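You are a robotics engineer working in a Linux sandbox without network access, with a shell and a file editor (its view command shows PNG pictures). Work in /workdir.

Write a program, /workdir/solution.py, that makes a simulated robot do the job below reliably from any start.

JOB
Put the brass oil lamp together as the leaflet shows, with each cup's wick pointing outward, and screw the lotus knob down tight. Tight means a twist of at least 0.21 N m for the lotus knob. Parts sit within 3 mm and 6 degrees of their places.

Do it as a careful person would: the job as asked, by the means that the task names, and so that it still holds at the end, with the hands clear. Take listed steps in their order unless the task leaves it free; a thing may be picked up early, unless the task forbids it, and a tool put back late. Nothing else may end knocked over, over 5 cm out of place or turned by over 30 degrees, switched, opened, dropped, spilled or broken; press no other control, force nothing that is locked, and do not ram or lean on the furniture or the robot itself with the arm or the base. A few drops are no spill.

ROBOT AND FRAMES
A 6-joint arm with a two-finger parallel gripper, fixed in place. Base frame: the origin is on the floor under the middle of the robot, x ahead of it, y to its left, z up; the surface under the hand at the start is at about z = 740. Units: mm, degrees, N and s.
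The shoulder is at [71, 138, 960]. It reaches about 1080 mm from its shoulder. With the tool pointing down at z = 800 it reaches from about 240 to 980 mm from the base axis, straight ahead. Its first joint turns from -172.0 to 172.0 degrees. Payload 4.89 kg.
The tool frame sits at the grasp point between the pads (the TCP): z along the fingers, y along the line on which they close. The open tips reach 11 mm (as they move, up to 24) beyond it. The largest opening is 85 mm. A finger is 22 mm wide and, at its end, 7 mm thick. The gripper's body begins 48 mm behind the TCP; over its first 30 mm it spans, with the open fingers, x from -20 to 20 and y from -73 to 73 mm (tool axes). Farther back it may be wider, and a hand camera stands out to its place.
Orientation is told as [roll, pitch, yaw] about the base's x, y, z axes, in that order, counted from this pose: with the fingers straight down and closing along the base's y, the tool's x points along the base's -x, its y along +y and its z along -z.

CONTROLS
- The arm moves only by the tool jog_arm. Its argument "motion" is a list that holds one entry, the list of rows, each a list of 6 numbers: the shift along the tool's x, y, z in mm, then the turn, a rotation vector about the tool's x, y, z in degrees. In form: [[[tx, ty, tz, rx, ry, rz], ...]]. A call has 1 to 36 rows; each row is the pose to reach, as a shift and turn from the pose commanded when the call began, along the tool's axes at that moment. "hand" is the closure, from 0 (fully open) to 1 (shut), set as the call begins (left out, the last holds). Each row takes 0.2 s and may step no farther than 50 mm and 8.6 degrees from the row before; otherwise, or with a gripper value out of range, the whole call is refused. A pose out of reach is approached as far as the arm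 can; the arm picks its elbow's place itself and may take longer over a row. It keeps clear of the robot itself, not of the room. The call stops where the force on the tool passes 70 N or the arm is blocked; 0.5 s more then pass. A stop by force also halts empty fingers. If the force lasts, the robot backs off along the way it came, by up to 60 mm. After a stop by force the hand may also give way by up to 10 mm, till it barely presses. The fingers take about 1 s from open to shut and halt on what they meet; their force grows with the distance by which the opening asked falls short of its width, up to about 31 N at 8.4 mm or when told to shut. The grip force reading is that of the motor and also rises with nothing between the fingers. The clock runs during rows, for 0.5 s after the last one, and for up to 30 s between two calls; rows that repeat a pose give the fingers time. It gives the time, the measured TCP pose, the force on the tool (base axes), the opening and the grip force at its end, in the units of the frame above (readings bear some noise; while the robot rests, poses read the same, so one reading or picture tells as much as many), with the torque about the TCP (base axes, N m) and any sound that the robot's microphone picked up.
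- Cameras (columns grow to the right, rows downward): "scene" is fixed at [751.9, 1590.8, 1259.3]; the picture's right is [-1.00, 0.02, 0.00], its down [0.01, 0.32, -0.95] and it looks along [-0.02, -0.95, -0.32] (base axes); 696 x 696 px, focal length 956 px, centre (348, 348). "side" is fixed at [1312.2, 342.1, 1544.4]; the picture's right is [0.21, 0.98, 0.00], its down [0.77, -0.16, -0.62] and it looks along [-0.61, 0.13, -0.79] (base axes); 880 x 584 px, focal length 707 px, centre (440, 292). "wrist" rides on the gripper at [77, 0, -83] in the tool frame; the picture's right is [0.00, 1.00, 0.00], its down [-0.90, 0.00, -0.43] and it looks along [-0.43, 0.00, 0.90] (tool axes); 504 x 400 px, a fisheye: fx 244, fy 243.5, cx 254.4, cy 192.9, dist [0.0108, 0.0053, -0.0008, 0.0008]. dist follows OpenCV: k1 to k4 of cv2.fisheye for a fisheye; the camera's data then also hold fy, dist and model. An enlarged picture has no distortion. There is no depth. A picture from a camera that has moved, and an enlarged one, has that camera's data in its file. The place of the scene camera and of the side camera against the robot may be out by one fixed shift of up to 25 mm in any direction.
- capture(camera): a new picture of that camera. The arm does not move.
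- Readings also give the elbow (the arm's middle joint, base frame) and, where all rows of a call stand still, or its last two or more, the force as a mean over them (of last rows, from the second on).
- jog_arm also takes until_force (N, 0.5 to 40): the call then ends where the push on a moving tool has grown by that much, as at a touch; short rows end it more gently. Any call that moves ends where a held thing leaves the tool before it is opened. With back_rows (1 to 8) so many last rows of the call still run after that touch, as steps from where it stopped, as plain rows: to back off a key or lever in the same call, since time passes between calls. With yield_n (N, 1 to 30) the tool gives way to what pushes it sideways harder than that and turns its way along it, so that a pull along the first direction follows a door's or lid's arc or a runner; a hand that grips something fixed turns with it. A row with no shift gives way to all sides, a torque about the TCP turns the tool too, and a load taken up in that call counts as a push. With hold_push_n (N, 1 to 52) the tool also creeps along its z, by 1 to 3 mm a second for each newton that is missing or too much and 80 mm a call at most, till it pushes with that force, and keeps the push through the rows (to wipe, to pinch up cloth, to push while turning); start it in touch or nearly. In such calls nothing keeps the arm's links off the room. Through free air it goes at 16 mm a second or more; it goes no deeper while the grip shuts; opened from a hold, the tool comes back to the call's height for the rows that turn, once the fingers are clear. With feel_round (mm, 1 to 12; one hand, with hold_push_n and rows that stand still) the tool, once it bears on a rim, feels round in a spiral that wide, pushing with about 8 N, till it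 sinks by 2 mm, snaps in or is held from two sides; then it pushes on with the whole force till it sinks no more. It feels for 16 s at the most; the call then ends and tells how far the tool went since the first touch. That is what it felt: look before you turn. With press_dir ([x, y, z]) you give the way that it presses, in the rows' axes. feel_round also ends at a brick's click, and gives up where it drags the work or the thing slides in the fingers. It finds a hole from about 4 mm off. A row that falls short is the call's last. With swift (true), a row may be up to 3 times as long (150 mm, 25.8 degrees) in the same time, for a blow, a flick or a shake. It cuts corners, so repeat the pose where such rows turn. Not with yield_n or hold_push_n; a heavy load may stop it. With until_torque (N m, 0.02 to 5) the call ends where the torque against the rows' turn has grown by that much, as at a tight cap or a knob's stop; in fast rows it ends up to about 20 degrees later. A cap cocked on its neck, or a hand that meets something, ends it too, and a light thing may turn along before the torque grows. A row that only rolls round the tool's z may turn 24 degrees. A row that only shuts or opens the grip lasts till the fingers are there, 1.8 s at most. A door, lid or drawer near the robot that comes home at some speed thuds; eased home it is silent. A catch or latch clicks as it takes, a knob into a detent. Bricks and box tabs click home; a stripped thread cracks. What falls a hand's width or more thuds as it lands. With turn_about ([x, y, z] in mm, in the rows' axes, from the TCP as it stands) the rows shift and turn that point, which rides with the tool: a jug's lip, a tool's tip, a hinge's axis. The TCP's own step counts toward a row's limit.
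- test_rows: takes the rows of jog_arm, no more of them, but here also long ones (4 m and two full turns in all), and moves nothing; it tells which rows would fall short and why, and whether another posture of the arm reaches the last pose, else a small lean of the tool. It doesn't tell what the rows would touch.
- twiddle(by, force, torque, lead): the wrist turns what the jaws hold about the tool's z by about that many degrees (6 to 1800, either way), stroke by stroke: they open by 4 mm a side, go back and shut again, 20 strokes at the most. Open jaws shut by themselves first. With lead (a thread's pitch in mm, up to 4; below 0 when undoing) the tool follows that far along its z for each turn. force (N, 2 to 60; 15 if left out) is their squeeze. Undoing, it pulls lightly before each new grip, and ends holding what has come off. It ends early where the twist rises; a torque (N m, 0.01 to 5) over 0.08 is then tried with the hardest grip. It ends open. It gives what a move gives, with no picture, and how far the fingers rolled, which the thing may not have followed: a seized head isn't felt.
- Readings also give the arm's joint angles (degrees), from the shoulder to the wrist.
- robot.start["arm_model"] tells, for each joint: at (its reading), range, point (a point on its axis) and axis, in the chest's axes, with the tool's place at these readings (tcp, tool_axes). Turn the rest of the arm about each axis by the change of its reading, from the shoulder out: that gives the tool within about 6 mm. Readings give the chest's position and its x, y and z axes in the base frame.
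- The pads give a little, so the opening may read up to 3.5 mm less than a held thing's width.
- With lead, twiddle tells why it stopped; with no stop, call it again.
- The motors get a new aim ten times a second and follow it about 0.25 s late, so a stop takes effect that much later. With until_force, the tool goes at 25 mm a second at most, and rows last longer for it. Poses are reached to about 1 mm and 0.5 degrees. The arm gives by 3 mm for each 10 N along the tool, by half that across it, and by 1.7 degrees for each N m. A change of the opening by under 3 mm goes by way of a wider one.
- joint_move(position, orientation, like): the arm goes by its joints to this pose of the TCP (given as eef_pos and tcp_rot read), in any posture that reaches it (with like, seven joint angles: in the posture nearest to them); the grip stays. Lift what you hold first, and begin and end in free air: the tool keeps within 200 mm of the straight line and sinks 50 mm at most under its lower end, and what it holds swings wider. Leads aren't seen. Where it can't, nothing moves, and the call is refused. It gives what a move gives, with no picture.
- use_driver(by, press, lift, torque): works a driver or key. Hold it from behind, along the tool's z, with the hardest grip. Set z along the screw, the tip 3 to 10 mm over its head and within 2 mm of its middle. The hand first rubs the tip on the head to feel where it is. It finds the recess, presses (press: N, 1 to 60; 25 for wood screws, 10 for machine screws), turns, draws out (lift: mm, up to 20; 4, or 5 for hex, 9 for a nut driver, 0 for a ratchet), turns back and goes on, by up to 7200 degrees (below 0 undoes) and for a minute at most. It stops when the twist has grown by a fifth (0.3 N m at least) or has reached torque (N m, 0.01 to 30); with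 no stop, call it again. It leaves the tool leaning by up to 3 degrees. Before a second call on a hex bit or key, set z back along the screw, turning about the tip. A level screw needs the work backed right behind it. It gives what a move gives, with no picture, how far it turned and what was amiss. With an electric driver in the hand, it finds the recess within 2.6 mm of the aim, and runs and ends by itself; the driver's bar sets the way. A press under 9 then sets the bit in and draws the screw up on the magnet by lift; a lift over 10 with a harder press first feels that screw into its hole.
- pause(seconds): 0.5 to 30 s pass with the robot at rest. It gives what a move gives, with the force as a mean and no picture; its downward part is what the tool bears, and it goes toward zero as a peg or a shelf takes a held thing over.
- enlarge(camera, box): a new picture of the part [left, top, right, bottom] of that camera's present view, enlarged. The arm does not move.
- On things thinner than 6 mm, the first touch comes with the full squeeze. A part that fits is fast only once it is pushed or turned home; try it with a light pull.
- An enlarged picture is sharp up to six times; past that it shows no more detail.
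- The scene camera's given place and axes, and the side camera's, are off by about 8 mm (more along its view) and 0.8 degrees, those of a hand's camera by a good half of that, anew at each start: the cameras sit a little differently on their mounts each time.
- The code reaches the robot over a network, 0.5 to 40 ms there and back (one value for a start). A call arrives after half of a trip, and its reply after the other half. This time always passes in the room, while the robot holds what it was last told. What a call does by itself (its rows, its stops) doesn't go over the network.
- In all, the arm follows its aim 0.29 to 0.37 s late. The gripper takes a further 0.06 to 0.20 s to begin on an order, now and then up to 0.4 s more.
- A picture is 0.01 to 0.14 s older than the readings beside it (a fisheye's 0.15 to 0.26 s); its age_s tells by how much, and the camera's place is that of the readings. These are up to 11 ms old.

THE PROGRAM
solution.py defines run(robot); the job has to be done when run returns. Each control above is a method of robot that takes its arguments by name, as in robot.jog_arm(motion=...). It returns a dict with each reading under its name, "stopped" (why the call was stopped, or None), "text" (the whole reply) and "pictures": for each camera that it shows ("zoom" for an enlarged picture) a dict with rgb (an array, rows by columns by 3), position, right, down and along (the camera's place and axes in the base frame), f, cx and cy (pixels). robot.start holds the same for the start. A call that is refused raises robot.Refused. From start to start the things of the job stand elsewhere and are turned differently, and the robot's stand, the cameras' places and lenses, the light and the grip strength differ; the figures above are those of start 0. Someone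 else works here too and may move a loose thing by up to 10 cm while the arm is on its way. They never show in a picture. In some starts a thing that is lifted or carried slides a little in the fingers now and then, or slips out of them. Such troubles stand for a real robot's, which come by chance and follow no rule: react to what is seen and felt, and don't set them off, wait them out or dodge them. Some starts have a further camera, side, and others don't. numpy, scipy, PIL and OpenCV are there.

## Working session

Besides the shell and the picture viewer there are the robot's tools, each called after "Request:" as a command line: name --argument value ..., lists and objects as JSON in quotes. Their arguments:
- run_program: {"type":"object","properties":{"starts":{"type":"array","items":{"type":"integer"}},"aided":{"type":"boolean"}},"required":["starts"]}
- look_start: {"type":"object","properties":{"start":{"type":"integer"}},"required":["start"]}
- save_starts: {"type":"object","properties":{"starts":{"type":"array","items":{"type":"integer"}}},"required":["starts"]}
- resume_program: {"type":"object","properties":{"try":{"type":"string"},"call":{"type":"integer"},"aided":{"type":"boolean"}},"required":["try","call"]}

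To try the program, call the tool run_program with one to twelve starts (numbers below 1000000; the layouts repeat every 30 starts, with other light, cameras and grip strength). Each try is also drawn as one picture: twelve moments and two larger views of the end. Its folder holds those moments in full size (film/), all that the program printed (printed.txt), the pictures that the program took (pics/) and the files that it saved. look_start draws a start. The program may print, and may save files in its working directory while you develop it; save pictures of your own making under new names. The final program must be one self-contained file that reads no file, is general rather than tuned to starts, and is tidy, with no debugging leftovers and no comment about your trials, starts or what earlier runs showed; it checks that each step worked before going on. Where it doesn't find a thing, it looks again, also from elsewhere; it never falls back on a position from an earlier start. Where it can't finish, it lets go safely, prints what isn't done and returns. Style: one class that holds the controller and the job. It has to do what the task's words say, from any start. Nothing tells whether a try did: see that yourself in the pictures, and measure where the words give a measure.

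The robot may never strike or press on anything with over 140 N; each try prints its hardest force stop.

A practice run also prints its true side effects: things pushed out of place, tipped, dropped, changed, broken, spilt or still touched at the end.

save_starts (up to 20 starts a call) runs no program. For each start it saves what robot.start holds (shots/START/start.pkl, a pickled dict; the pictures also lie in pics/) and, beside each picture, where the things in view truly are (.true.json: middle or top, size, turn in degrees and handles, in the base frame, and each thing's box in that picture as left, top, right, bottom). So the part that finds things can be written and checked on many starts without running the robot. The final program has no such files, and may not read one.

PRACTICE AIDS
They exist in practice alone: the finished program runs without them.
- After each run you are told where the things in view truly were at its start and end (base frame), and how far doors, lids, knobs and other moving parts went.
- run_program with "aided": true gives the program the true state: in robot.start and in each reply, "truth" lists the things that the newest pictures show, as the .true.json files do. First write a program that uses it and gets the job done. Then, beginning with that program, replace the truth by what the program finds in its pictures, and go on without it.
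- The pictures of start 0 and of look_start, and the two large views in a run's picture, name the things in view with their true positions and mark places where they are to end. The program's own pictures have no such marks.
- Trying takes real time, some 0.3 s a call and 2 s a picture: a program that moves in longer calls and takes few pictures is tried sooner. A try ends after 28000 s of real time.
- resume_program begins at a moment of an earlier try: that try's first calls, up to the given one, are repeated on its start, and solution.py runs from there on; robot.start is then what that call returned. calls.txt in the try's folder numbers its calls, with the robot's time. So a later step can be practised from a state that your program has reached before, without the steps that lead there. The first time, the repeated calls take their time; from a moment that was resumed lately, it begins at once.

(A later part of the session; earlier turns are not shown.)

```bash
cd /workdir && sed -n 1,420p job.py
```

```text
# ---------------------------------------------------------------- the job

STATIONS = ((0, 150), (1, 125), (1, 55), (0, 90), (0, 30), (0, -30), (0, -90), (-1, -55), (-1, -125), (0, -150))
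GRIPS = [(tilt, False) for tilt in (0, 6, -6, 12, -12, 20, -20, 28, -28, 36, 42, 48)] + [(36, True), (42, True)]
LEANS = np.arange(-62., 47, 6)
YAWS = np.arange(0., 360, 6)
NOTHING = np.zeros((0, 3))
ROOMY = .55  # share of the wanted room that is good enough
SETTLE = 4  # rows of rest after which the arm stands still for a picture
TORQUE, PITCH = .26, 1.25


def thing(name, axes, place):
    """A part, or with no name something else of brass, and where its base is."""
    return Record(name=name, axes=axes, place=place, skin=(KIT[name] if name else STRANGER).skin)


def points_of(things):
    return np.vstack([NOTHING, *(each.skin @ each.axes.T + each.place for each in things)])


def without(things, *some):
    return [each for each in things if not any(each is other for other in some)]


def upright(part):
    return part.axes[2, 2] > .99


class Trouble(Exception):
    """A step went wrong; the text says how."""


class LampBuilder:
    def __init__(self, robot):
        self.robot, self.state = robot, robot.start
        self.lens = view_of(robot.start['pictures']['wrist'])
        place, axes = self.pose()
        self.mount = self.given_mount = Record(at=(self.lens.eye - place) @ axes, axes=self.lens.axes @ axes)
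        self.foot = TABLE * UP
        self.sheets = self.cloud = self.clutter = NOTHING
        self.loose, self.built, self.emptied, self.held = [], [], [], None
        self.level = None  # the height from which the hand came down to a part or a seat
        self.surveyed = self.tight = False
        self.troubles = Counter()

    def doubt(self, text):
        """Stops for a fresh look at everything, unless this doubt has had one already."""
        if not self.troubles[len(self.built), text]:
            raise Trouble(text)

    # ------------------------------------------------------------ moving

    def pose(self):
        turned = Rotation.from_euler('xyz', self.state['tcp_rot'], degrees=True).as_matrix()
        return np.array(self.state['eef_pos'], float), turned @ DOWN

    def order(self, control, **arguments):
        """Runs one of the robot's controls and sees that the held part is still there."""
        self.state = control(**arguments)
        if self.held and self.state['gripper_width'] < self.held.width - 7:
            name, self.held = self.held.name, None
            raise Trouble(f'the {name} slipped out of the fingers')

    def follow(self, places, axes, rest=0, **options):
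        """Runs through the poses and rests on the last; False if the arm was stopped."""
        rows = np.minimum(np.arange(len(places) + rest), len(places) - 1)
        places, axes = places[rows], axes[rows]
        while len(places):
            here, frame = self.pose()
            rows = np.c_[(places - here) @ frame, rotvec(frame.T @ axes)][:36]
            rows = rows[np.cumsum(np.linalg.norm(rows[:, 3:], axis=1) > 165) == 0]
            self.order(self.robot.jog_arm, motion=[rows.tolist()], **options)
            if self.state['stopped']:
                return False
            places, axes = places[len(rows):], axes[len(rows):]
        return True

    def go(self, place, axes, rest=0, **options):
        if not self.follow(*leg(self.pose(), (place, axes)), rest, **options):
            self.order(self.robot.pause, seconds=.5)
            raise Trouble('the arm was stopped on its way')

    def sink(self, place, axes, force=4, gentle=9):
        """Goes straight down to a pose, the last millimetres slowly; False if the tool met something."""
        depth = max(self.pose()[0][2] - place[2], .5)
        heights = np.r_[depth - .5, np.arange(depth - 40, gentle, -40), np.arange(gentle, -1, -1.5)]
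        places = place + heights[(heights >= 0) & (heights < depth), None] * UP
        return self.follow(places, np.array([axes] * len(places)), until_force=force)

    def rise(self, height):
        place, axes = self.pose()
        self.go(place + height * UP, axes)

    def withdraw(self):
        """Goes back up the way that the hand came down."""
        if self.level:
            self.rise(self.level - self.pose()[0][2])
        self.level = None

    def orbit(self, pose, centre, first, last, **options):
        """Turns the hand about the plumb line through centre, from one angle to another, counted from a pose."""
        turns = turn(np.linspace(first, last, 2 + int(abs(last - first) / 5))[1:, None] * UP)
        return self.follow(centre + turns @ (pose[0] - centre), turns @ pose[1], 1, **options)

    def fingers(self, width):
        self.go(*self.pose(), hand=1 - np.clip(width, 0, 85) / 85)

    def release(self):
        self.held = None
        self.fingers(self.state['gripper_width'] + 11)

    def lamp(self):
        return [Record(skin=FOOT.skin, axes=np.eye(3), place=self.foot), *self.built]

    def obstacles(self, *but, seat=None, finished=False):
        """Points on all that stands about, but for some parts and for what lies right under a seat."""
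        points = np.vstack([self.sheets, self.clutter, points_of(without(self.loose + self.lamp(), *but))])
        if seat:
            points = points[(span(points - seat.place) > 45) | (points[:, 2] > seat.place[2] + 2)]
        return cKDTree(np.vstack([points, ROD + self.foot, CROWN + self.foot if finished else NOTHING]))

    def room(self, obstacles, places, axes, balls, spare=8):
        """For each pose, the least share of the wanted room that is left round arm and hand; -9 if out of reach."""
        swing, bend, roll, centres, radii = posture(places, axes)
        able = (bend > spare) & (bend < 158 - spare) & (np.maximum(np.abs(roll), np.abs(swing)) < 176 - spare)
        share = np.where(able, np.minimum(.5 + bend / 30, 2), -9)
        grip = places[able, None] + balls[:, :3] @ axes[able].swapaxes(1, 2)
        for centres, radii, wanted in ((centres[able], radii, 15), (grip, balls[:, 3], balls[:, 4])):
            height = centres[..., 2] - self.foot[2] - radii
            gaps = obstacles.query(centres, distance_upper_bound=np.max(radii + 2 * wanted))[0] - radii
            shares = np.minimum(gaps / wanted, np.where(radii < 10, height + 2, height / wanted))
            share[able] = np.minimum(share[able], shares.min(1))
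        return share

    def carried(self):
        """The held part as it is in the room."""
        tcp, tool = self.pose()
        return thing(self.held.name, tool @ self.held.axes, tcp + tool @ self.held.place)

    def body(self, width=None):
        """The hand and what it holds, as balls in the tool frame."""
        balls = hand(np.clip(width or self.state['gripper_width'], 0, 85))
        if self.held:
            skin = thinned(points_of([self.held]), 8)
            balls = np.r_[balls, np.c_[skin, np.tile([4, 5], (len(skin), 1))]]
        return balls

    def travel(self, place, axes, width=None):
        """Goes to a pose by the shortest way that leaves room, and opens the fingers to a width if one is given."""
        obstacles, balls = self.obstacles(), self.body(width) * [1, 1, 1, 1, 3]
        ends, frames = map(np.array, zip(self.pose(), (place, axes)))
        at_ends = self.room(obstacles, ends, frames, balls, 0).clip(-1)

        def margin(route, step):
            places, frames = path(route, step)
            away = np.linalg.norm(places[:, None] - ends, axis=2)
            need = np.minimum(at_ends + away / 20, at_ends.clip(0) + away / 200).min(1).clip(None, 1)
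            room = self.room(obstacles, places, frames, balls, 0)
            return (room - need).min() + 2 * min(0, room.min() - min(0, *at_ends))

        route, found = find_route(self.pose(), (place, axes), margin)
        if found < -.8:
            raise Trouble('the arm has no free way')
        for pose in route[1:]:
            self.go(*pose, rest=SETTLE * (pose is route[-1]), **({'hand': 1 - width / 85} if width else {}))

    # ------------------------------------------------------------ looking

    def aimed(self, view):
        view.eye, view.axes = view.tcp + view.tool @ self.mount.at, self.mount.axes @ view.tool.T
        return view

    def look(self, points=None, hide=(), past_hand=True):
        """A picture of the hand's camera, enlarged round the points if given; blank at the hand and what is to hide."""
        tcp, tool = self.pose()
        if points is None:
            picture = self.robot.capture(camera='wrist')['pictures']['wrist']
        else:
            self.lens.tcp, self.lens.tool = tcp, tool
            pixels, size = project(self.aimed(self.lens), points), np.array(self.lens.grey.shape[::-1])
            half = int(np.clip(np.ptp(pixels, axis=0).max() * .6 + 4, 42, size.min() / 2))
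            middle = np.clip((pixels.min(0) + pixels.max(0)) / 2, half, size - half).astype(int)
            box = np.r_[middle - half, middle + half].tolist()
            picture = self.robot.enlarge(camera='wrist', box=box)['pictures']['zoom']
        view = view_of(picture)
        view.tcp, view.tool = tcp, view.axes.T @ self.given_mount.axes
        balls = self.body()[:None if past_hand else 0]
        blank_out(self.aimed(view), tcp + balls[:, :3] @ tool.T, balls[:, 3])
        blank_out(view, thinned(points_of(hide), 6))
        return view

    def overhead(self, centre, turned, tilt=8, back=30, height=350):
        """A pose high above everything from which the camera looks down on a place."""
        way = bearing(centre - SHOULDER)
        axes = tool_axes(way + turned, tilt)
        place = np.r_[centre[:2], self.foot[2] + height] - back * heading(way + turned)
        while posture(place[None], axes[None])[1][0] < 38:
            place = place - 10 * heading(way)
        return place, axes

    def station(self, side, turned, wider=0):
        """One of the poses, over the foot and to both sides of it, from which the table is searched."""
        centre = SHOULDER + turn(side * (17 + 5 * wider) * UP) @ (self.foot - SHOULDER)
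        return self.overhead(centre, turned, 8 + 7 * wider, 30 + 50 * wider)

    def inspect(self, place, hide=()):
        """Close views of what is at a place, from up to four directions that differ as much as may be."""
        axes = tool_axes(*np.array([(yaw, tilt) for yaw in YAWS[::3] for tilt in (-20, 0, 20, 36)]).T)
        places, obstacles, views = place + 15 * UP - 120 * axes[:, :, 2], self.obstacles(), []
        eyes = places + axes @ self.mount.at
        sight = obstacles.query(np.linspace(place + 15 * UP, eyes, 30)[10:])[0].min(0)
        merit = (self.room(obstacles, places, axes, self.body()) > 1.5) * (60 + 7 * sight.clip(0, 20))
        chosen = []
        while len(chosen) < 4 and merit.max() > 40:
            chosen.append(np.argmax(merit - eyes[:, 2] / 100))
            merit = np.minimum(merit, np.linalg.norm(eyes - eyes[chosen[-1]], axis=1))
        for i in sorted(chosen, key=posture(places, axes)[2].__getitem__):
            self.travel(places[i], axes[i])
            views.append(self.look(np.r_[circle(50, 0), circle(50, 40)] + place, hide))
        return views

    def table_grid(self, centre, half, cell):
        x, y = np.mgrid[-half:half + 1:cell, -half:half + 1:cell]
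        return np.dstack([centre[0] + x, centre[1] + y, np.full(x.shape, self.foot[2])])

    def spot_foot(self, views, centre, half, cell):
        """The foot's likeliest place in a square."""
        places = self.table_grid(centre, half, cell).reshape(-1, 3)
        places = places[(span(places - SHOULDER) > 250) & (span(places - SHOULDER) < 1000)]
        scores = np.concatenate([foot_scores(views, some) for some in np.array_split(places, 8)])
        return places[scores.argmax()]

    def calibrate(self, views):
        """Finds the foot and the camera's true seat on the hand together, from views all round the foot."""
        stiffness, moved = np.array([0, 0, 60, .3, .3, .3, 20, 20, 20]), np.zeros(9)
        moved[2] = self.foot[2] - TABLE
        for reach in (12, 6, 3, 1.5, 1):
            matrix, offsets, errors = [], [], []
            for view in map(self.aimed, views):
                rim = outline(view, FOOT.shape, np.eye(3), self.foot)
                points, way, offset, error = measure(view, rim, np.eye(3), self.foot, reach)
                matrix.append(np.c_[way, -way @ view.tool, -np.radians(np.cross(points - view.eye, way)) @ view.tool])
                offsets.append(offset)
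                errors.append(error)
            step = solve(*map(np.concatenate, (matrix, offsets, errors)), reach / 3, stiffness + .01, -moved)
            moved += step
            self.foot = self.foot + step[:3]
            self.mount = Record(at=self.mount.at + step[3:6], axes=self.mount.axes @ turn(step[6:]).T)
        return fit(list(map(self.aimed, views)), FOOT.shape, np.eye(3), self.foot, reaches=(1.5,))[2]

    def survey(self):
        """Finds the foot, calibrates the camera on it, and maps all that stands in the way."""
        self.rise(max(self.foot[2] + 350 - self.pose()[0][2], 0))
        scene = view_of(self.robot.capture(camera='scene')['pictures']['scene'])
        pairs, zooms = [], []
        self.foot = self.spot_foot([scene], SHOULDER, 1000, 10)
        for side, turned in STATIONS:
            place, axes = self.station(side, turned)
            self.go(place, axes, SETTLE)
            first = self.look()
            if not side:
                self.foot = self.spot_foot([first], self.foot, 30 if pairs else 200, 5)
                zooms.append(self.look(circle(80, 0) + self.foot))
            self.go(place - 45 * axes[:, 1] - 15 * UP, axes, SETTLE)
            pairs.append((first, self.look()))
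        if self.calibrate(zooms) < .5:
            self.mount, self.foot = self.given_mount, TABLE * UP
            raise Trouble('the lamp foot was not found')
        self.map_obstacles(pairs)
        for height, tilt, back in ((ROD_TOP + 30, 36, 15), (115, 36, 80), (105, 0, 100)):
            for place, axes in self.views_round(height, tilt, back):
                self.travel(place, axes)
                zooms.append(self.look(circle(66, 0) + self.foot))
                _, found, match = fit(zooms[-1:], FOOT.shape, np.eye(3), self.foot, ANY_WAY[:3])
                if match < .3 or span(found - self.foot) > 8:
                    self.doubt('the lamp foot is no longer where it was')
        self.calibrate(zooms)
        self.map_obstacles(pairs)
        self.surveyed = True

    def views_round(self, height, tilt, back):
        """Up to three roomy poses that face the foot from different sides."""
        yaws = bearing(self.foot - SHOULDER) + np.arange(-150., 151, 10)
        places, axes = self.foot + height * UP - back * heading(yaws), tool_axes(yaws, tilt)
        roomy = np.flatnonzero(self.room(self.obstacles(), places, axes, self.body()) > 1.5)
        if not len(roomy):
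            return []
        chosen = np.unique(roomy[np.abs(roomy[:, None] - np.linspace(3, 27, 3 if tilt else 2)).argmin(0)])
        here = posture(*(np.array([x]) for x in self.pose()))[2][0]
        return [(places[i], axes[i]) for i in (chosen if here > 0 else chosen[::-1])]

    def map_obstacles(self, pairs):
        """Finds the leaflets and the other points above the table that two pairs of views agree on."""
        clouds = [stereo(*map(self.aimed, pair)) for pair in pairs]
        clouds = [thinned(c[(c[:, 2] > self.foot[2] + 15) & (span(c - self.foot) < 800)], 3) for c in clouds]
        cloud = np.vstack(clouds)
        cloud = cloud[sum(cKDTree(c).query(cloud, distance_upper_bound=8)[0] < 8 for c in clouds) >= 2]
        cloud = thinned(cloud[cKDTree(cloud).query_ball_point(cloud, 12, return_length=True) >= 10], 5)
        self.sheets, self.cloud = leaflets(cloud, self.foot[2], self.foot)
        self.set_clutter()

    def set_clutter(self):
        """Takes the points that belong to no part as solid down to the table.

        Bare steel hardly shows in the pictures, so what stands high, well apart from the kit, counts as higher still.
        """
        table, kit = self.foot[2], points_of(self.lamp() + [part for part in self.loose if part.name])
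        self.cloud = self.cloud[cKDTree(np.r_[kit, ROD + self.foot]).query(self.cloud)[0] > 22]
        high = self.cloud[(self.cloud[:, 2] > table + 35) & (span(self.cloud - self.foot) > 260)]
        high = high[cKDTree(high).query_ball_point(high, 30, return_length=True) >= 25]
        kit = np.array([self.foot, *(part.place for part in self.loose if part.name and upright(part))])
        high = thinned(high[cKDTree(kit[:, :2]).query(high[:, :2])[0] > 130] * [1, 1, 0] + (table + 230) * UP, 8)
        cloud = np.vstack([np.r_[self.cloud, high] - drop * UP for drop in range(0, 300, 8)])
        self.clutter = thinned(cloud[cloud[:, 2] > table + 5], 6)

    # ------------------------------------------------------------ reading the lamp

    def wanted(self):
        """The names of the parts that are still to be built in, in their order."""
        names = list(ORDER)
        for part in self.built:
            names.remove(part.name)
        return names

    def cups(self):
        return [part for part in self.built if part.name == CUP]

    def rod_seat(self, name):
        height = FOOT.height + sum(KIT[other].height for other in ORDER[:ORDER.index(name)] if other != CUP)
        return Record(place=self.foot + height * UP, depth=ROD_TOP - height, folds=5,
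                      yaw=bearing(self.foot - SHOULDER) + 36 if name == CARRIER else None)

    def peg_seats(self):
        carrier = self.built[ORDER.index(CARRIER)]
        return [Record(place=carrier.place + PEG_REACH * heading(yaw) + PEG_SEAT * UP, depth=PEG_TOP - PEG_SEAT,
                       folds=1, yaw=yaw) for yaw in bearing(carrier.axes[:, 0]) + np.arange(0, 360, 72)]

    def next_seat(self, name):
        """Where a part goes; for a cup, the farthest free peg."""
        if name != CUP:
            return self.rod_seat(name)
        free = [seat for seat in self.peg_seats() if all(span(seat.place - cup.place) > 30 for cup in self.cups())]
        return max(free, key=lambda seat: span(seat.place - SHOULDER))

    def fit_lamp(self, views, free=SHIFT, reaches=(6, 3, 1.5)):
        """Fits the lamp as far as it is built: (turn, place, match)."""
        shape = FOOT.shape + [piece @ part.axes.T + part.place - self.foot
                              for part in self.built for piece in KIT[part.name].shape]
        return fit(views, shape, np.eye(3), self.foot, free, reaches, 300)

    def move_lamp(self, axes, place):
        for part in self.built:
            part.axes, part.place = axes @ part.axes, place + axes @ (part.place - self.foot)
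        self.foot = place

    def track_foot(self, views, reaches=(6, 3, 1.5)):
        """Follows the foot by a few millimetres; False if it isn't there."""
        _, place, match = fit(views, FOOT.shape, np.eye(3), self.foot, SHIFT, reaches)
        if match > .2:
            self.move_lamp(np.eye(3), place)
        return match > .2

    def check_rod(self):
        """Looks whether the next part is on the rod: then brass hides the steel there."""
        self.travel(*self.overhead(self.foot, 60 * (-1) ** self.troubles.total()))
        view = self.look(np.r_[circle(70, 0), circle(10, ROD_TOP)] + self.foot)
        if not self.track_foot([view]):
            self.doubt('the lamp is no longer where it was')
        for name in [name for name in self.wanted() if name != CUP][:1]:
            seat = self.rod_seat(name)
            line = seat.place + np.linspace(.45, .85, 9)[:, None] * min(KIT[name].height, seat.depth) * UP
            rod, foot = (np.nanmedian(sample(view.tint, project(view, points)))
                         for points in (line + 3.5 * heading(bearing(view.eye - seat.place)), circle(50, 14) + self.foot))
            if rod > .85 * foot:
                self.built.append(thing(name, np.eye(3), seat.place))

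    def check_pegs(self):
        """Looks from plumb above how the carrier is turned and which pegs bear cups."""
        if CARRIER in self.wanted():
            return
        self.travel(*self.overhead(self.foot, 150, tilt=-6, back=-68, height=310))
        view = self.look(circle(92, 150) + self.foot)
        if BOWL in self.wanted():
            self.track_foot([view])
        self.built, carrier = without(self.built, *self.cups()), self.built[ORDER.index(CARRIER)]
        carrier.axes = best_turn([view], carrier.axes, carrier.place, np.arange(-36., 36), SPOKES, SPOKES @ turn(36 * UP))
        for seat in self.peg_seats():
            axes, place, match = fit([view], KIT[CUP].shape[:-1], turn(seat.yaw * UP), seat.place)
            if match > .2 and brassiness([view], place + circle(15, 24)).mean() > .6:
                self.built.append(thing(CUP, axes, seat.place))
        axes, place, match = self.fit_lamp([view], SHIFT_AND_TURN)
        self.move_lamp(axes, self.foot)
        if match < .3 or span(place - self.foot) > 3:
            self.doubt('the lamp is no longer where it was')

    # ------------------------------------------------------------ taking stock

    def take_stock(self, wider):
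        """Finds the lamp as it stands, and the brass things round it, and names them from enlarged views."""
        stations, above, zooms = [self.station(*station, wider) for station in STATIONS], [], []
        for pose in stations:
            self.travel(*pose)
            above.append(self.look())
        if not self.track_foot(above):
            self.move_lamp(np.eye(3), self.spot_foot(above, self.foot, 130, 5))
            if not self.track_foot(above, (12, 6, 3, 1.5)):
                raise Trouble('the lamp foot was not found')
        if self.emptied:
            self.check_rod()
            self.check_pegs()
        for view in above:
            blank_out(view, np.r_[thinned(points_of(self.lamp()), 6), self.sheets])
        places = self.brass_spots(above)
        for i in (8, 7, 2, 1, 0, 3, 5, 9, 6, 4):
            fresh = []
            for place in places:
                if shows(above[i], place) and sum(shows(view, place) for view in zooms) < 3 \
```

```bash
cd /workdir && sed -n 421,840p job.py
```

```text
                        and not any(shows(view, place) for view in fresh) and span(place - above[i].eye) < 430:
                    if not fresh:
                        self.travel(*stations[i])
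                    fresh.append(self.look(circle(80, 10) + place, self.lamp()))
            zooms += fresh
        before, self.loose = self.loose, self.name_parts(places, zooms)
        self.set_clutter()
        self.examine_changes(before)

    def brass_spots(self, views):
        """The places on the table round the lamp where something of brass stands."""
        grid = self.table_grid(self.foot, 550, 3)
        brass = cv2.morphologyEx(brassiness(views, grid + 10 * UP), cv2.MORPH_CLOSE, np.ones((5, 5)))
        solid = cv2.GaussianBlur(brass, (0, 0), 1) > .7
        depth = cv2.GaussianBlur(distance_transform_edt(solid) * 3, (0, 0), 1.2)
        peaks = (depth == maximum_filter(depth, 9)) & (depth > 4) & (span(grid - self.foot) > 70)
        return list(grid[peaks][np.argsort(-depth[peaks])])

    def name_parts(self, places, zooms):
        """Names the things that stand at these places so that they best make up what is still to be built in."""
        wanted, fits, things = Counter(self.wanted()), [], []
        for place in places:
            views = [view for view in zooms if shows(view, place)]
            for name in wanted if views else ():
                guess = place if name == CARRIER else best_shift(views, KIT[name].skin, place)[0]
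                axes, base, match = fit_part(views, name, np.eye(3), guess, reaches=(9, 4, 2, 1.5))
                if match > .42:
                    fits.append((match - .25 / len(views) - span(base - self.foot) / 2000, name, axes, base))
        strangers = [(0, None, np.eye(3), place) for place in places]
        for _, name, axes, place in sorted(fits, key=lambda found: -found[0]) + strangers:
            if (wanted[name] > 0 or not name) and cKDTree(points_of(things)).query(place + 5 * UP)[0] > 15:
                things.append(thing(name, axes, place))
                wanted[name] -= 1
        return things

    def missing(self):
        return list(Counter(self.wanted()) - Counter(part.name for part in self.loose))

    def examine_changes(self, before):
        """Looks closely at the things that have moved, and at the others as long as a part is missing."""
        def known(each):
            return any(old.name == each.name and upright(old) and span(old.place - each.place) < (4 if old.name else 15)
                       for old in before)

        for each in sorted(self.loose, key=lambda each: (known(each), span(each.place - self.foot))):
            settled = each.name and (known(each) or not before)
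            if not settled and any(each is other for other in self.loose):
                name, each.name = each.name, None
                if not (self.missing() and self.examine(each)):
                    each.name = name

    def examine(self, stranger):
        """Looks closely whether a thing is one of the missing parts, standing or fallen; True if it is."""
        views = self.inspect(stranger.place, self.lamp() + [part for part in self.loose if part.name])
        name, axes, place, match = max(((name, *fit_tumbled(views, name, stranger.place)) for name in self.missing()),
                                       key=lambda found: found[3])
        if match < .38:
            return False
        part = thing(name, axes, place)
        if upright(part):
            part.axes = turn(bearing(axes[:, 0]) * UP)
        body = cKDTree(points_of([part]))
        self.loose = [each for each in without(self.loose, stranger)
                      if each.name or body.query(each.place + 5 * UP)[0] > 15] + [part]
        return True

    # ------------------------------------------------------------ choosing a grip

    def grip_room(self, obstacles, kind, place, grip, lift, spread=14):
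        """For each of the yaws, the room round the robot while it comes down by lift to grip a part at a place."""
        offsets, axes = grip_pose(kind, YAWS, *grip)
        room, balls = np.full(len(YAWS), 1.), hand(min(kind.width + spread, 85))
        for height in np.linspace(0, lift, 3 + int(lift / 45)):
            if (fair := room > -2).any():
                room[fair] = np.minimum(room[fair], self.room(obstacles, place + offsets[fair] + height * UP,
                                                              axes[fair], balls))
        return room

    def plan(self, parts, seat=None, grips=GRIPS, gone=None, finished=False):
        """The roomiest way to take one of these standing parts and, if a seat is given, to set it there."""
        kind, best, seat_room = KIT[parts[0].name], Record(score=-np.inf), -9
        takes = [self.obstacles(part, gone, finished=finished) for part in parts]
        puts = self.obstacles(parts[0], seat=seat)
        turned = YAWS - YAWS[:, None]
        effort = (np.abs(wrap(YAWS + 90 - bearing(self.pose()[1][:, 1])))[:, None] + np.abs(wrap(turned))) / 30000
        for grip in grips:
            cost = abs(grip[0]) / 200 + .35 * grip[1]
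            if best.score > .9 - cost:
                break
            put = self.grip_room(puts, kind, seat.place, grip, seat.depth + 25, 9) if seat else np.ones(len(YAWS))
            seat_room = max(seat_room, put.max())
            for part, obstacles in zip(parts, takes):
                lift = 35 if part.place[2] > self.foot[2] + 100 else kind.height - kind.floor + 45
                take, yaw = self.grip_room(obstacles, kind, part.place, grip, lift), bearing(part.axes[:, 0])
                askew = (90 - np.abs(np.abs(wrap(YAWS - yaw)) - 90)) * (part.name == CUP)
                room = np.minimum(np.where(askew < 37, take, -9)[:, None], put)
                if seat and seat.yaw is not None:
                    room[np.abs(wrap((yaw + turned - seat.yaw) * seat.folds)) > 3 * seat.folds] = -9
                score = room - effort - cost - askew[:, None] / 400
                i, j = np.unravel_index(score.argmax(), score.shape)
                if score[i, j] > best.score:
                    end = yaw + turned[i, j]
                    if seat and seat.yaw is not None:
                        end -= wrap((end - seat.yaw) * seat.folds) / seat.folds
                    offset, axes = grip_pose(kind, YAWS[i], *grip)
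                    best = Record(score=score[i, j], room=room[i, j], part=part, offset=offset, axes=axes, lift=lift,
                                  width=kind.width, opening=min(kind.width + 14, 85), end=turn(end * UP))
        best.seat_room = seat_room
        return best

    def plan_righting(self, part):
        """The best way to pinch a fallen part and to stand it up, or to lay it where and how that can be done."""
        kind, axis, obstacles = KIT[part.name], part.axes[:, 2], self.obstacles(part)
        tilt, best = np.degrees(np.arccos(np.clip(axis[2], -1, 1))), Record(score=-np.inf, room=-9)
        ways = [bearing(axis)] if tilt < 170 else bearing(part.axes[:, 0]) + YAWS[::30 if part.name == CUP else 5]
        for way, side in product(ways, (1, -1)):
            axes = tool_axes(way + 90 - 90 * side, LEANS)
            tips = kind.belly * axis + 7 * axes[:, :, 2]
            tips[:, 2] = np.maximum(tips[:, 2], self.foot[2] + 1.5 - part.place[2] + 11 * np.abs(axes[:, 2, 0]))
            offsets = tips - finger_tip(kind.girth) * axes[:, :, 2]
            across = 2 * np.abs((kind.skin @ part.axes.T - kind.belly * axis) @ axes[0, :, 1]).max()
            opening = min((kind.girth if part.name == CARRIER else across) + 14, 85)
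            room = np.min([self.room(obstacles, part.place + offsets + height * UP, axes, hand(width))
                           for height, width in ((0, kind.girth), (0, opening), (25, opening), (60, opening))], 0)
            righted = side * (LEANS - LEANS[:, None])
            left = np.abs(tilt - righted)
            steady = (left < .8 * kind.steady) | (np.abs(left[..., None] - kind.rests).min(2) < 15)
            score = np.where(steady & (room[:, None] > .1), room[:, None].clip(None, 1) - left / 100, -np.inf) \
                - (np.abs(LEANS) + np.abs(LEANS[:, None])) / 1000
            i, j = np.unravel_index(score.argmax(), score.shape)
            if score[i, j] > best.score:
                best = Record(score=score[i, j], room=room[i], part=part, offset=offsets[i], axes=axes[i], lift=60,
                              width=kind.girth, opening=opening, end=turn(righted[i, j] * heading(way - 90)) @ part.axes)
        return best

    def knob_grips(self):
        """The least leaning grip with which the hand reaches the knob on the rod all through a stroke."""
        seat, ahead = self.rod_seat(KNOB), np.abs(wrap(YAWS - bearing(self.foot - SHOULDER))) < 50
        obstacles = self.obstacles(*(part for part in self.built if part.name == KNOB), seat=seat)
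        return [max(((tilt, False) for tilt in (0, 12, 20, 28, 36, 48)), key=lambda grip: min(
            self.grip_room(obstacles, KIT[KNOB], seat.place, grip, 40)[ahead].min(), .8))]

    # ------------------------------------------------------------ handling parts

    def approach(self, way):
        self.travel(way.part.place + way.offset + way.lift * UP, way.axes, way.opening)
        self.level = self.pose()[0][2]

    def grip(self, way):
        """Comes down from above a part and shuts the fingers on it."""
        place = way.part.place + way.offset
        for gap in (5, 0):
            if not self.sink(place + gap * UP, way.axes, gentle=3):
                if self.pose()[0][2] > place[2] + 1:
                    raise Trouble(f'the fingers met something on the way to the {way.part.name}')
                self.rise(1.5)
        self.fingers(0)
        if not way.width - 5 < self.state['gripper_width'] < max(way.opening - 9, way.width + 4):
            raise Trouble(f'the fingers did not close on the {way.part.name}')

    def take(self, way):
        """Looks once more where a loose part is, grips it and lifts it."""
        part = way.part
        self.approach(way)
        view = self.look(points_of([part]), without(self.loose + self.lamp(), part))
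        axes, place, match = fit_part([view], part.name, part.axes, part.place)
        if match < .25:
            self.doubt(f'the {part.name} is not where it was')
        else:
            part.place = place
            if upright(part) and way.axes[2, 2] < -.96 and np.linalg.norm(rotvec(axes @ part.axes.T)) < 10:
                part.axes = axes
        self.grip(way)
        tcp, tool = self.pose()
        self.held = thing(part.name, tool.T @ part.axes, (part.place - tcp) @ tool * [1, 0, 1])
        self.held.width = min(way.width, self.state['gripper_width'])
        self.loose = without(self.loose, part)
        self.emptied.append(part.place)
        self.withdraw()

    def check_grip(self):
        """Looks how far the held part has slid down in the fingers."""
        held, shape = self.held, KIT[self.held.name].shape
        view = self.look(points_of([self.carried()]), past_hand=False)
        view.eye, view.axes, down = self.mount.at, self.mount.axes, -view.tool[2]
        lever = held.place - [0, 0, finger_tip(held.width) - 6]
        ways = np.array([[*down, 0, 0, 0], [*np.radians(np.cross([0, 1, 0], lever)), 0, 1, 0]])
        _, place, match = max((fit([view], shape, held.axes, held.place + slid * down, ways, (4, 2, 1.5))
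                               for slid in (0, 4, 8)), key=lambda found: found[2])
        if match > max(.35, fit([view], shape, held.axes, held.place, ways[:0], (1.5,))[2] + .1):
            held.place = held.place + down * ((place - held.place) @ down)

    def holding(self, place, axes):
        """The tool's pose that holds the part at a place and with these axes."""
        tool = axes @ self.held.axes.T
        return place - tool @ self.held.place, tool

    def enter(self, seat, axes):
        """Brings the held part's hole onto the tip of the rod or peg, trying round about where it bears on the rim."""
        tip, name = seat.place + seat.depth * UP, self.held.name
        for attempt, aside in enumerate(np.r_[np.zeros((2, 3)), circle(1.6, 0, 6), circle(3.2, 0, 10)]):
            if attempt:
                self.rise(12)
            if attempt % 6 == 1:
                self.check_grip()
            for gap in (9, 6, 3.5):
                self.sink(*self.holding(tip + aside + gap * UP, axes), gentle=0)
                if span(self.carried().place - tip - aside) < .9:
                    break
            self.sink(*self.holding(tip + aside - 6 * UP, axes), gentle=15)
            if self.carried().place[2] < tip[2] - (1.3 if name == KNOB else 3):
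                return
        raise Trouble(f'the {name} does not slip on')

    def put(self, seat, axes):
        """Lowers the held part onto the rod, a peg or the table, and lets go; the knob gets its first turns."""
        name = self.held.name
        self.travel(*self.holding(seat.place + (max(seat.depth, 10) + 25) * UP, axes))
        self.level = self.pose()[0][2]
        if seat.depth:
            _, place, match = self.fit_lamp([self.look(points_of(self.lamp()), self.loose)])
            if match < .2 or span(place - self.foot) > 3:
                self.doubt('the lamp is no longer where it was')
            self.enter(seat, axes)
        if seat.depth and name == KNOB:
            self.held = None
            self.screw(720)
        else:
            if self.carried().place[2] > seat.place[2] + 12:
                self.sink(*self.holding(seat.place + 8 * UP, axes), force=12, gentle=0)
            if not self.sink(*self.holding(seat.place + (.5 if name == CUP else -.5) * UP, axes)) and name == CUP:
                self.rise(2)
            self.release()
        self.withdraw()

    def set_down(self, axes):
        """Sets the held part, leaning as these axes do, on a clear place of the table where it is easily taken again."""
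        part, obstacles = thing(self.held.name, axes, np.zeros(3)), self.obstacles(finished=True)
        known = np.array([self.foot, *(each.place for each in self.loose), *self.emptied])
        places = (known + np.array([.25, .5, .75, 1])[:, None, None, None] * (known[:, None] - known)).reshape(-1, 3)
        places = thinned(places * [1, 1, 0] + self.foot[2] * UP, 30)
        clear = obstacles.query(places + 10 * UP)[0] - span(points_of([part])).max()
        merit = np.minimum(clear, 50) / 40 - np.abs(span(places - SHOULDER) - 690) / 300 \
            - np.maximum(170 - span(places - self.foot), 0) / 120 - span(places - self.pose()[0]) / 500
        turns = turn(YAWS[:, None] * UP) @ axes
        offsets, tools = self.holding(np.zeros(3), turns)
        balls = hand(self.held.width)
        lowest = min(points_of([part])[:, 2].min(), (offsets[0, 2] + balls[:, :3] @ tools[0, 2] - balls[:, 3]).min() - 1)
        lead = int(round(bearing(axes[:, 0 if upright(part) else 2]) / 6)) + 30
        balls, best = hand(min(self.held.width + 11, 85)), (-np.inf,)
        for i in np.argsort(-merit)[:16]:
            base = places[i] - lowest * UP
            room = np.min([self.room(obstacles, base + offsets + height * UP, tools, balls) for height in (0, 35)], 0)
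            again = self.grip_room(obstacles, KIT[part.name], places[i], (42 * (axes[2, 2] < .8), False), 45).clip(0)
            score = 3 * room.clip(None, 1) + np.roll(again, -lead) + again.mean() + merit[i] - np.abs(wrap(YAWS)) / 2000
            best = max(best, (score.max(), i, score.argmax()))
        part.place, part.axes = places[best[1]] - lowest * UP, turns[best[2]]
        stood = upright(self.carried())
        self.put(Record(place=part.place, depth=0), part.axes)
        if stood:
            self.loose.append(part)
        else:
            self.loose.append(thing(None, np.eye(3), points_of([part]).mean(0) * [1, 1, 0] + self.foot[2] * UP))
            self.examine(self.loose[-1])

    def screw(self, angle):
        """Turns the gripped knob by up to this angle and lets go of it; True if it got tight."""
        pose = self.pose()
        if pose[1][2, 2] < -.995:
            self.order(self.robot.twiddle, by=angle, force=30, torque=TORQUE, lead=PITCH)
            return 'torque asked for' in str(self.state['stopped'])
        start, at = wrap(bearing(self.foot - SHOULDER) + 135 - bearing(pose[1][:, 1])), 0
        for _ in range(angle // 90):
            self.orbit(pose, self.foot, at, start)
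            self.fingers(0)
            tight, at = not self.orbit(pose, self.foot, start, start - 90, until_torque=TORQUE), start - 90
            self.release()
            if tight:
                return True
        return False

    # ------------------------------------------------------------ the steps

    def move_aside(self, way):
        self.take(way)
        self.set_down(way.part.axes if upright(way.part) else way.end)

    def stand_up_fallen(self):
        for _ in range(4):
            ways = [self.plan_righting(part) for part in self.loose if part.name and not upright(part)]
            if not any(way.room > 0 for way in ways):
                return
            self.move_aside(max(ways, key=lambda way: way.score))

    def clear_surroundings(self):
        """Moves the parts that the lamp's arms and cups would keep the hand from."""
        for part in [part for part in self.loose if part.name not in (None, CARRIER) and upright(part)]:
            later = self.plan([part], finished=True).room
            if later < ROOMY and (way := self.plan([part])).room > max(later + .2, 0):
                self.move_aside(way)

    def make_room(self, parts, seat, grips, way):
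        """Moves one of the parts, or a neighbour, to a better place if that gives more room; False if not."""
        movable = [part for part in self.loose if part.name and upright(part)]
        movable.sort(key=lambda each: min(span(each.place - part.place) for part in parts))
        for part in movable[:len(parts) + 4]:
            after = way.seat_room if part.name == parts[0].name else self.plan(parts, seat, grips, gone=part).room
            if after > way.room + .2 and (detour := self.plan([part])).room > max(way.room + .2, -.5):
                self.move_aside(detour)
                return True
        return False

    def add(self, name):
        """Builds in one part and checks that it is there."""
        seat, grips = self.next_seat(name), self.knob_grips() if name == KNOB else GRIPS
        for detours in range(4):
            parts = [part for part in self.loose if part.name == name and upright(part)]
            if not parts:
                raise Trouble(f'the {name} was not found' if name in self.missing() else f'the {name} has fallen over')
            way = self.plan(parts, seat, grips)
            if way.room > ROOMY or detours == 3 or not self.make_room(parts, seat, grips, way):
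                break
        if way.room < -.5:
            raise Trouble(f'there is no room to take the {name}')
        count = len(self.built)
        self.take(way)
        self.put(seat, way.end)
        if name != CUP:
            self.check_rod()
        if name in (CARRIER, CUP):
            self.check_pegs()
        if len(self.built) <= count:
            raise Trouble(f'the {name} is not on the lamp')

    def set_wicks(self, limits):
        """Measures where the wicks point and twists the cups that are off by more than the round's limit."""
        for limit in limits:
            self.check_pegs()
            if CUP in self.wanted():
                raise Trouble('a cup has come off')
            errors = []
            for cup in self.cups():
                cup.axes, place, _ = fit_part([self.look(points_of([cup]))], CUP, cup.axes, cup.place)
                errors.append(wrap(bearing(place - self.foot) - bearing(cup.axes[:, 0])))
            if np.abs(errors).max() <= limit:
                return
            for cup, error in zip(self.cups(), errors):
                if abs(error) > limit and (way := self.plan([cup])).room > 0:
                    self.approach(way)
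                    self.grip(way)
                    self.orbit(self.pose(), cup.place, 0, error)
                    self.release()
                    self.withdraw()
        raise Trouble('a wick does not point outward')

    def tighten(self):
        """Screws the knob tight and checks that it has come down on the bead."""
        knob, seat = next(part for part in self.built if part.name == KNOB), self.rod_seat(KNOB)
        knob.place = seat.place + 4 * UP
        way = self.plan([knob], grips=self.knob_grips())
        if way.room < -.5:
            raise Trouble('the lotus knob is out of reach')
        self.approach(way)
        self.grip(way)
        twisted = any(self.screw(1080) for _ in range(3))
        self.withdraw()
        if not twisted:
            raise Trouble('the lotus knob does not get tight')
        _, place, match = fit(self.inspect(seat.place), KIT[KNOB].shape, np.eye(3), knob.place, ANY_WAY[:3], (8, 4, 2, 1.5))
        if match < .2:
            self.doubt('the lotus knob is hard to see')
        elif place[2] > seat.place[2] + 3:
            raise Trouble('the lotus knob is not down on the bead')
        self.tight = True

    def assemble(self):
        while wanted := self.wanted():
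            self.stand_up_fallen()
            if wanted[0] == CARRIER:
                self.clear_surroundings()
            if wanted[0] == SHORT_STEM:
                self.set_wicks((2.5, 3, 3.5, 4.5, 5))
            self.add(wanted[0])
        if not self.tight:
            self.tighten()
        self.set_wicks((4, 4.5, 5, 5))

    def back_off(self):
        """Lifts the hand clear and puts down what it still holds."""
        self.order(self.robot.pause, seconds=2)
        if not self.held and self.state['grasp_force'] > 5 or self.state['gripper_width'] < 15:
            self.fingers(max(self.state['gripper_width'] + 11, 32))
        self.withdraw()
        if self.held:
            self.set_down(self.carried().axes)

    def build(self):
        """Does the job; after any trouble it takes stock anew and goes on from what it finds."""
        repeats = 0
        while repeats < 4 and self.troubles.total() < 20:
            try:
                if self.troubles:
                    self.back_off()
                if not self.surveyed:
                    self.survey()
                self.take_stock(wider=max(repeats - 1, 0))
                self.assemble()
                return print('The lamp is built and its knob is tight.')
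            except (Trouble, self.robot.Refused) as trouble:
                print(f'Trouble: {trouble}.')
                self.troubles[len(self.built), str(trouble)] += 1
                repeats = self.troubles[len(self.built), str(trouble)]
        with suppress(Trouble, self.robot.Refused):
            self.back_off()
        print('Not done:', ', '.join(self.wanted() + ['tightening the knob'] * (not self.tight)) or 'setting the wicks')
```

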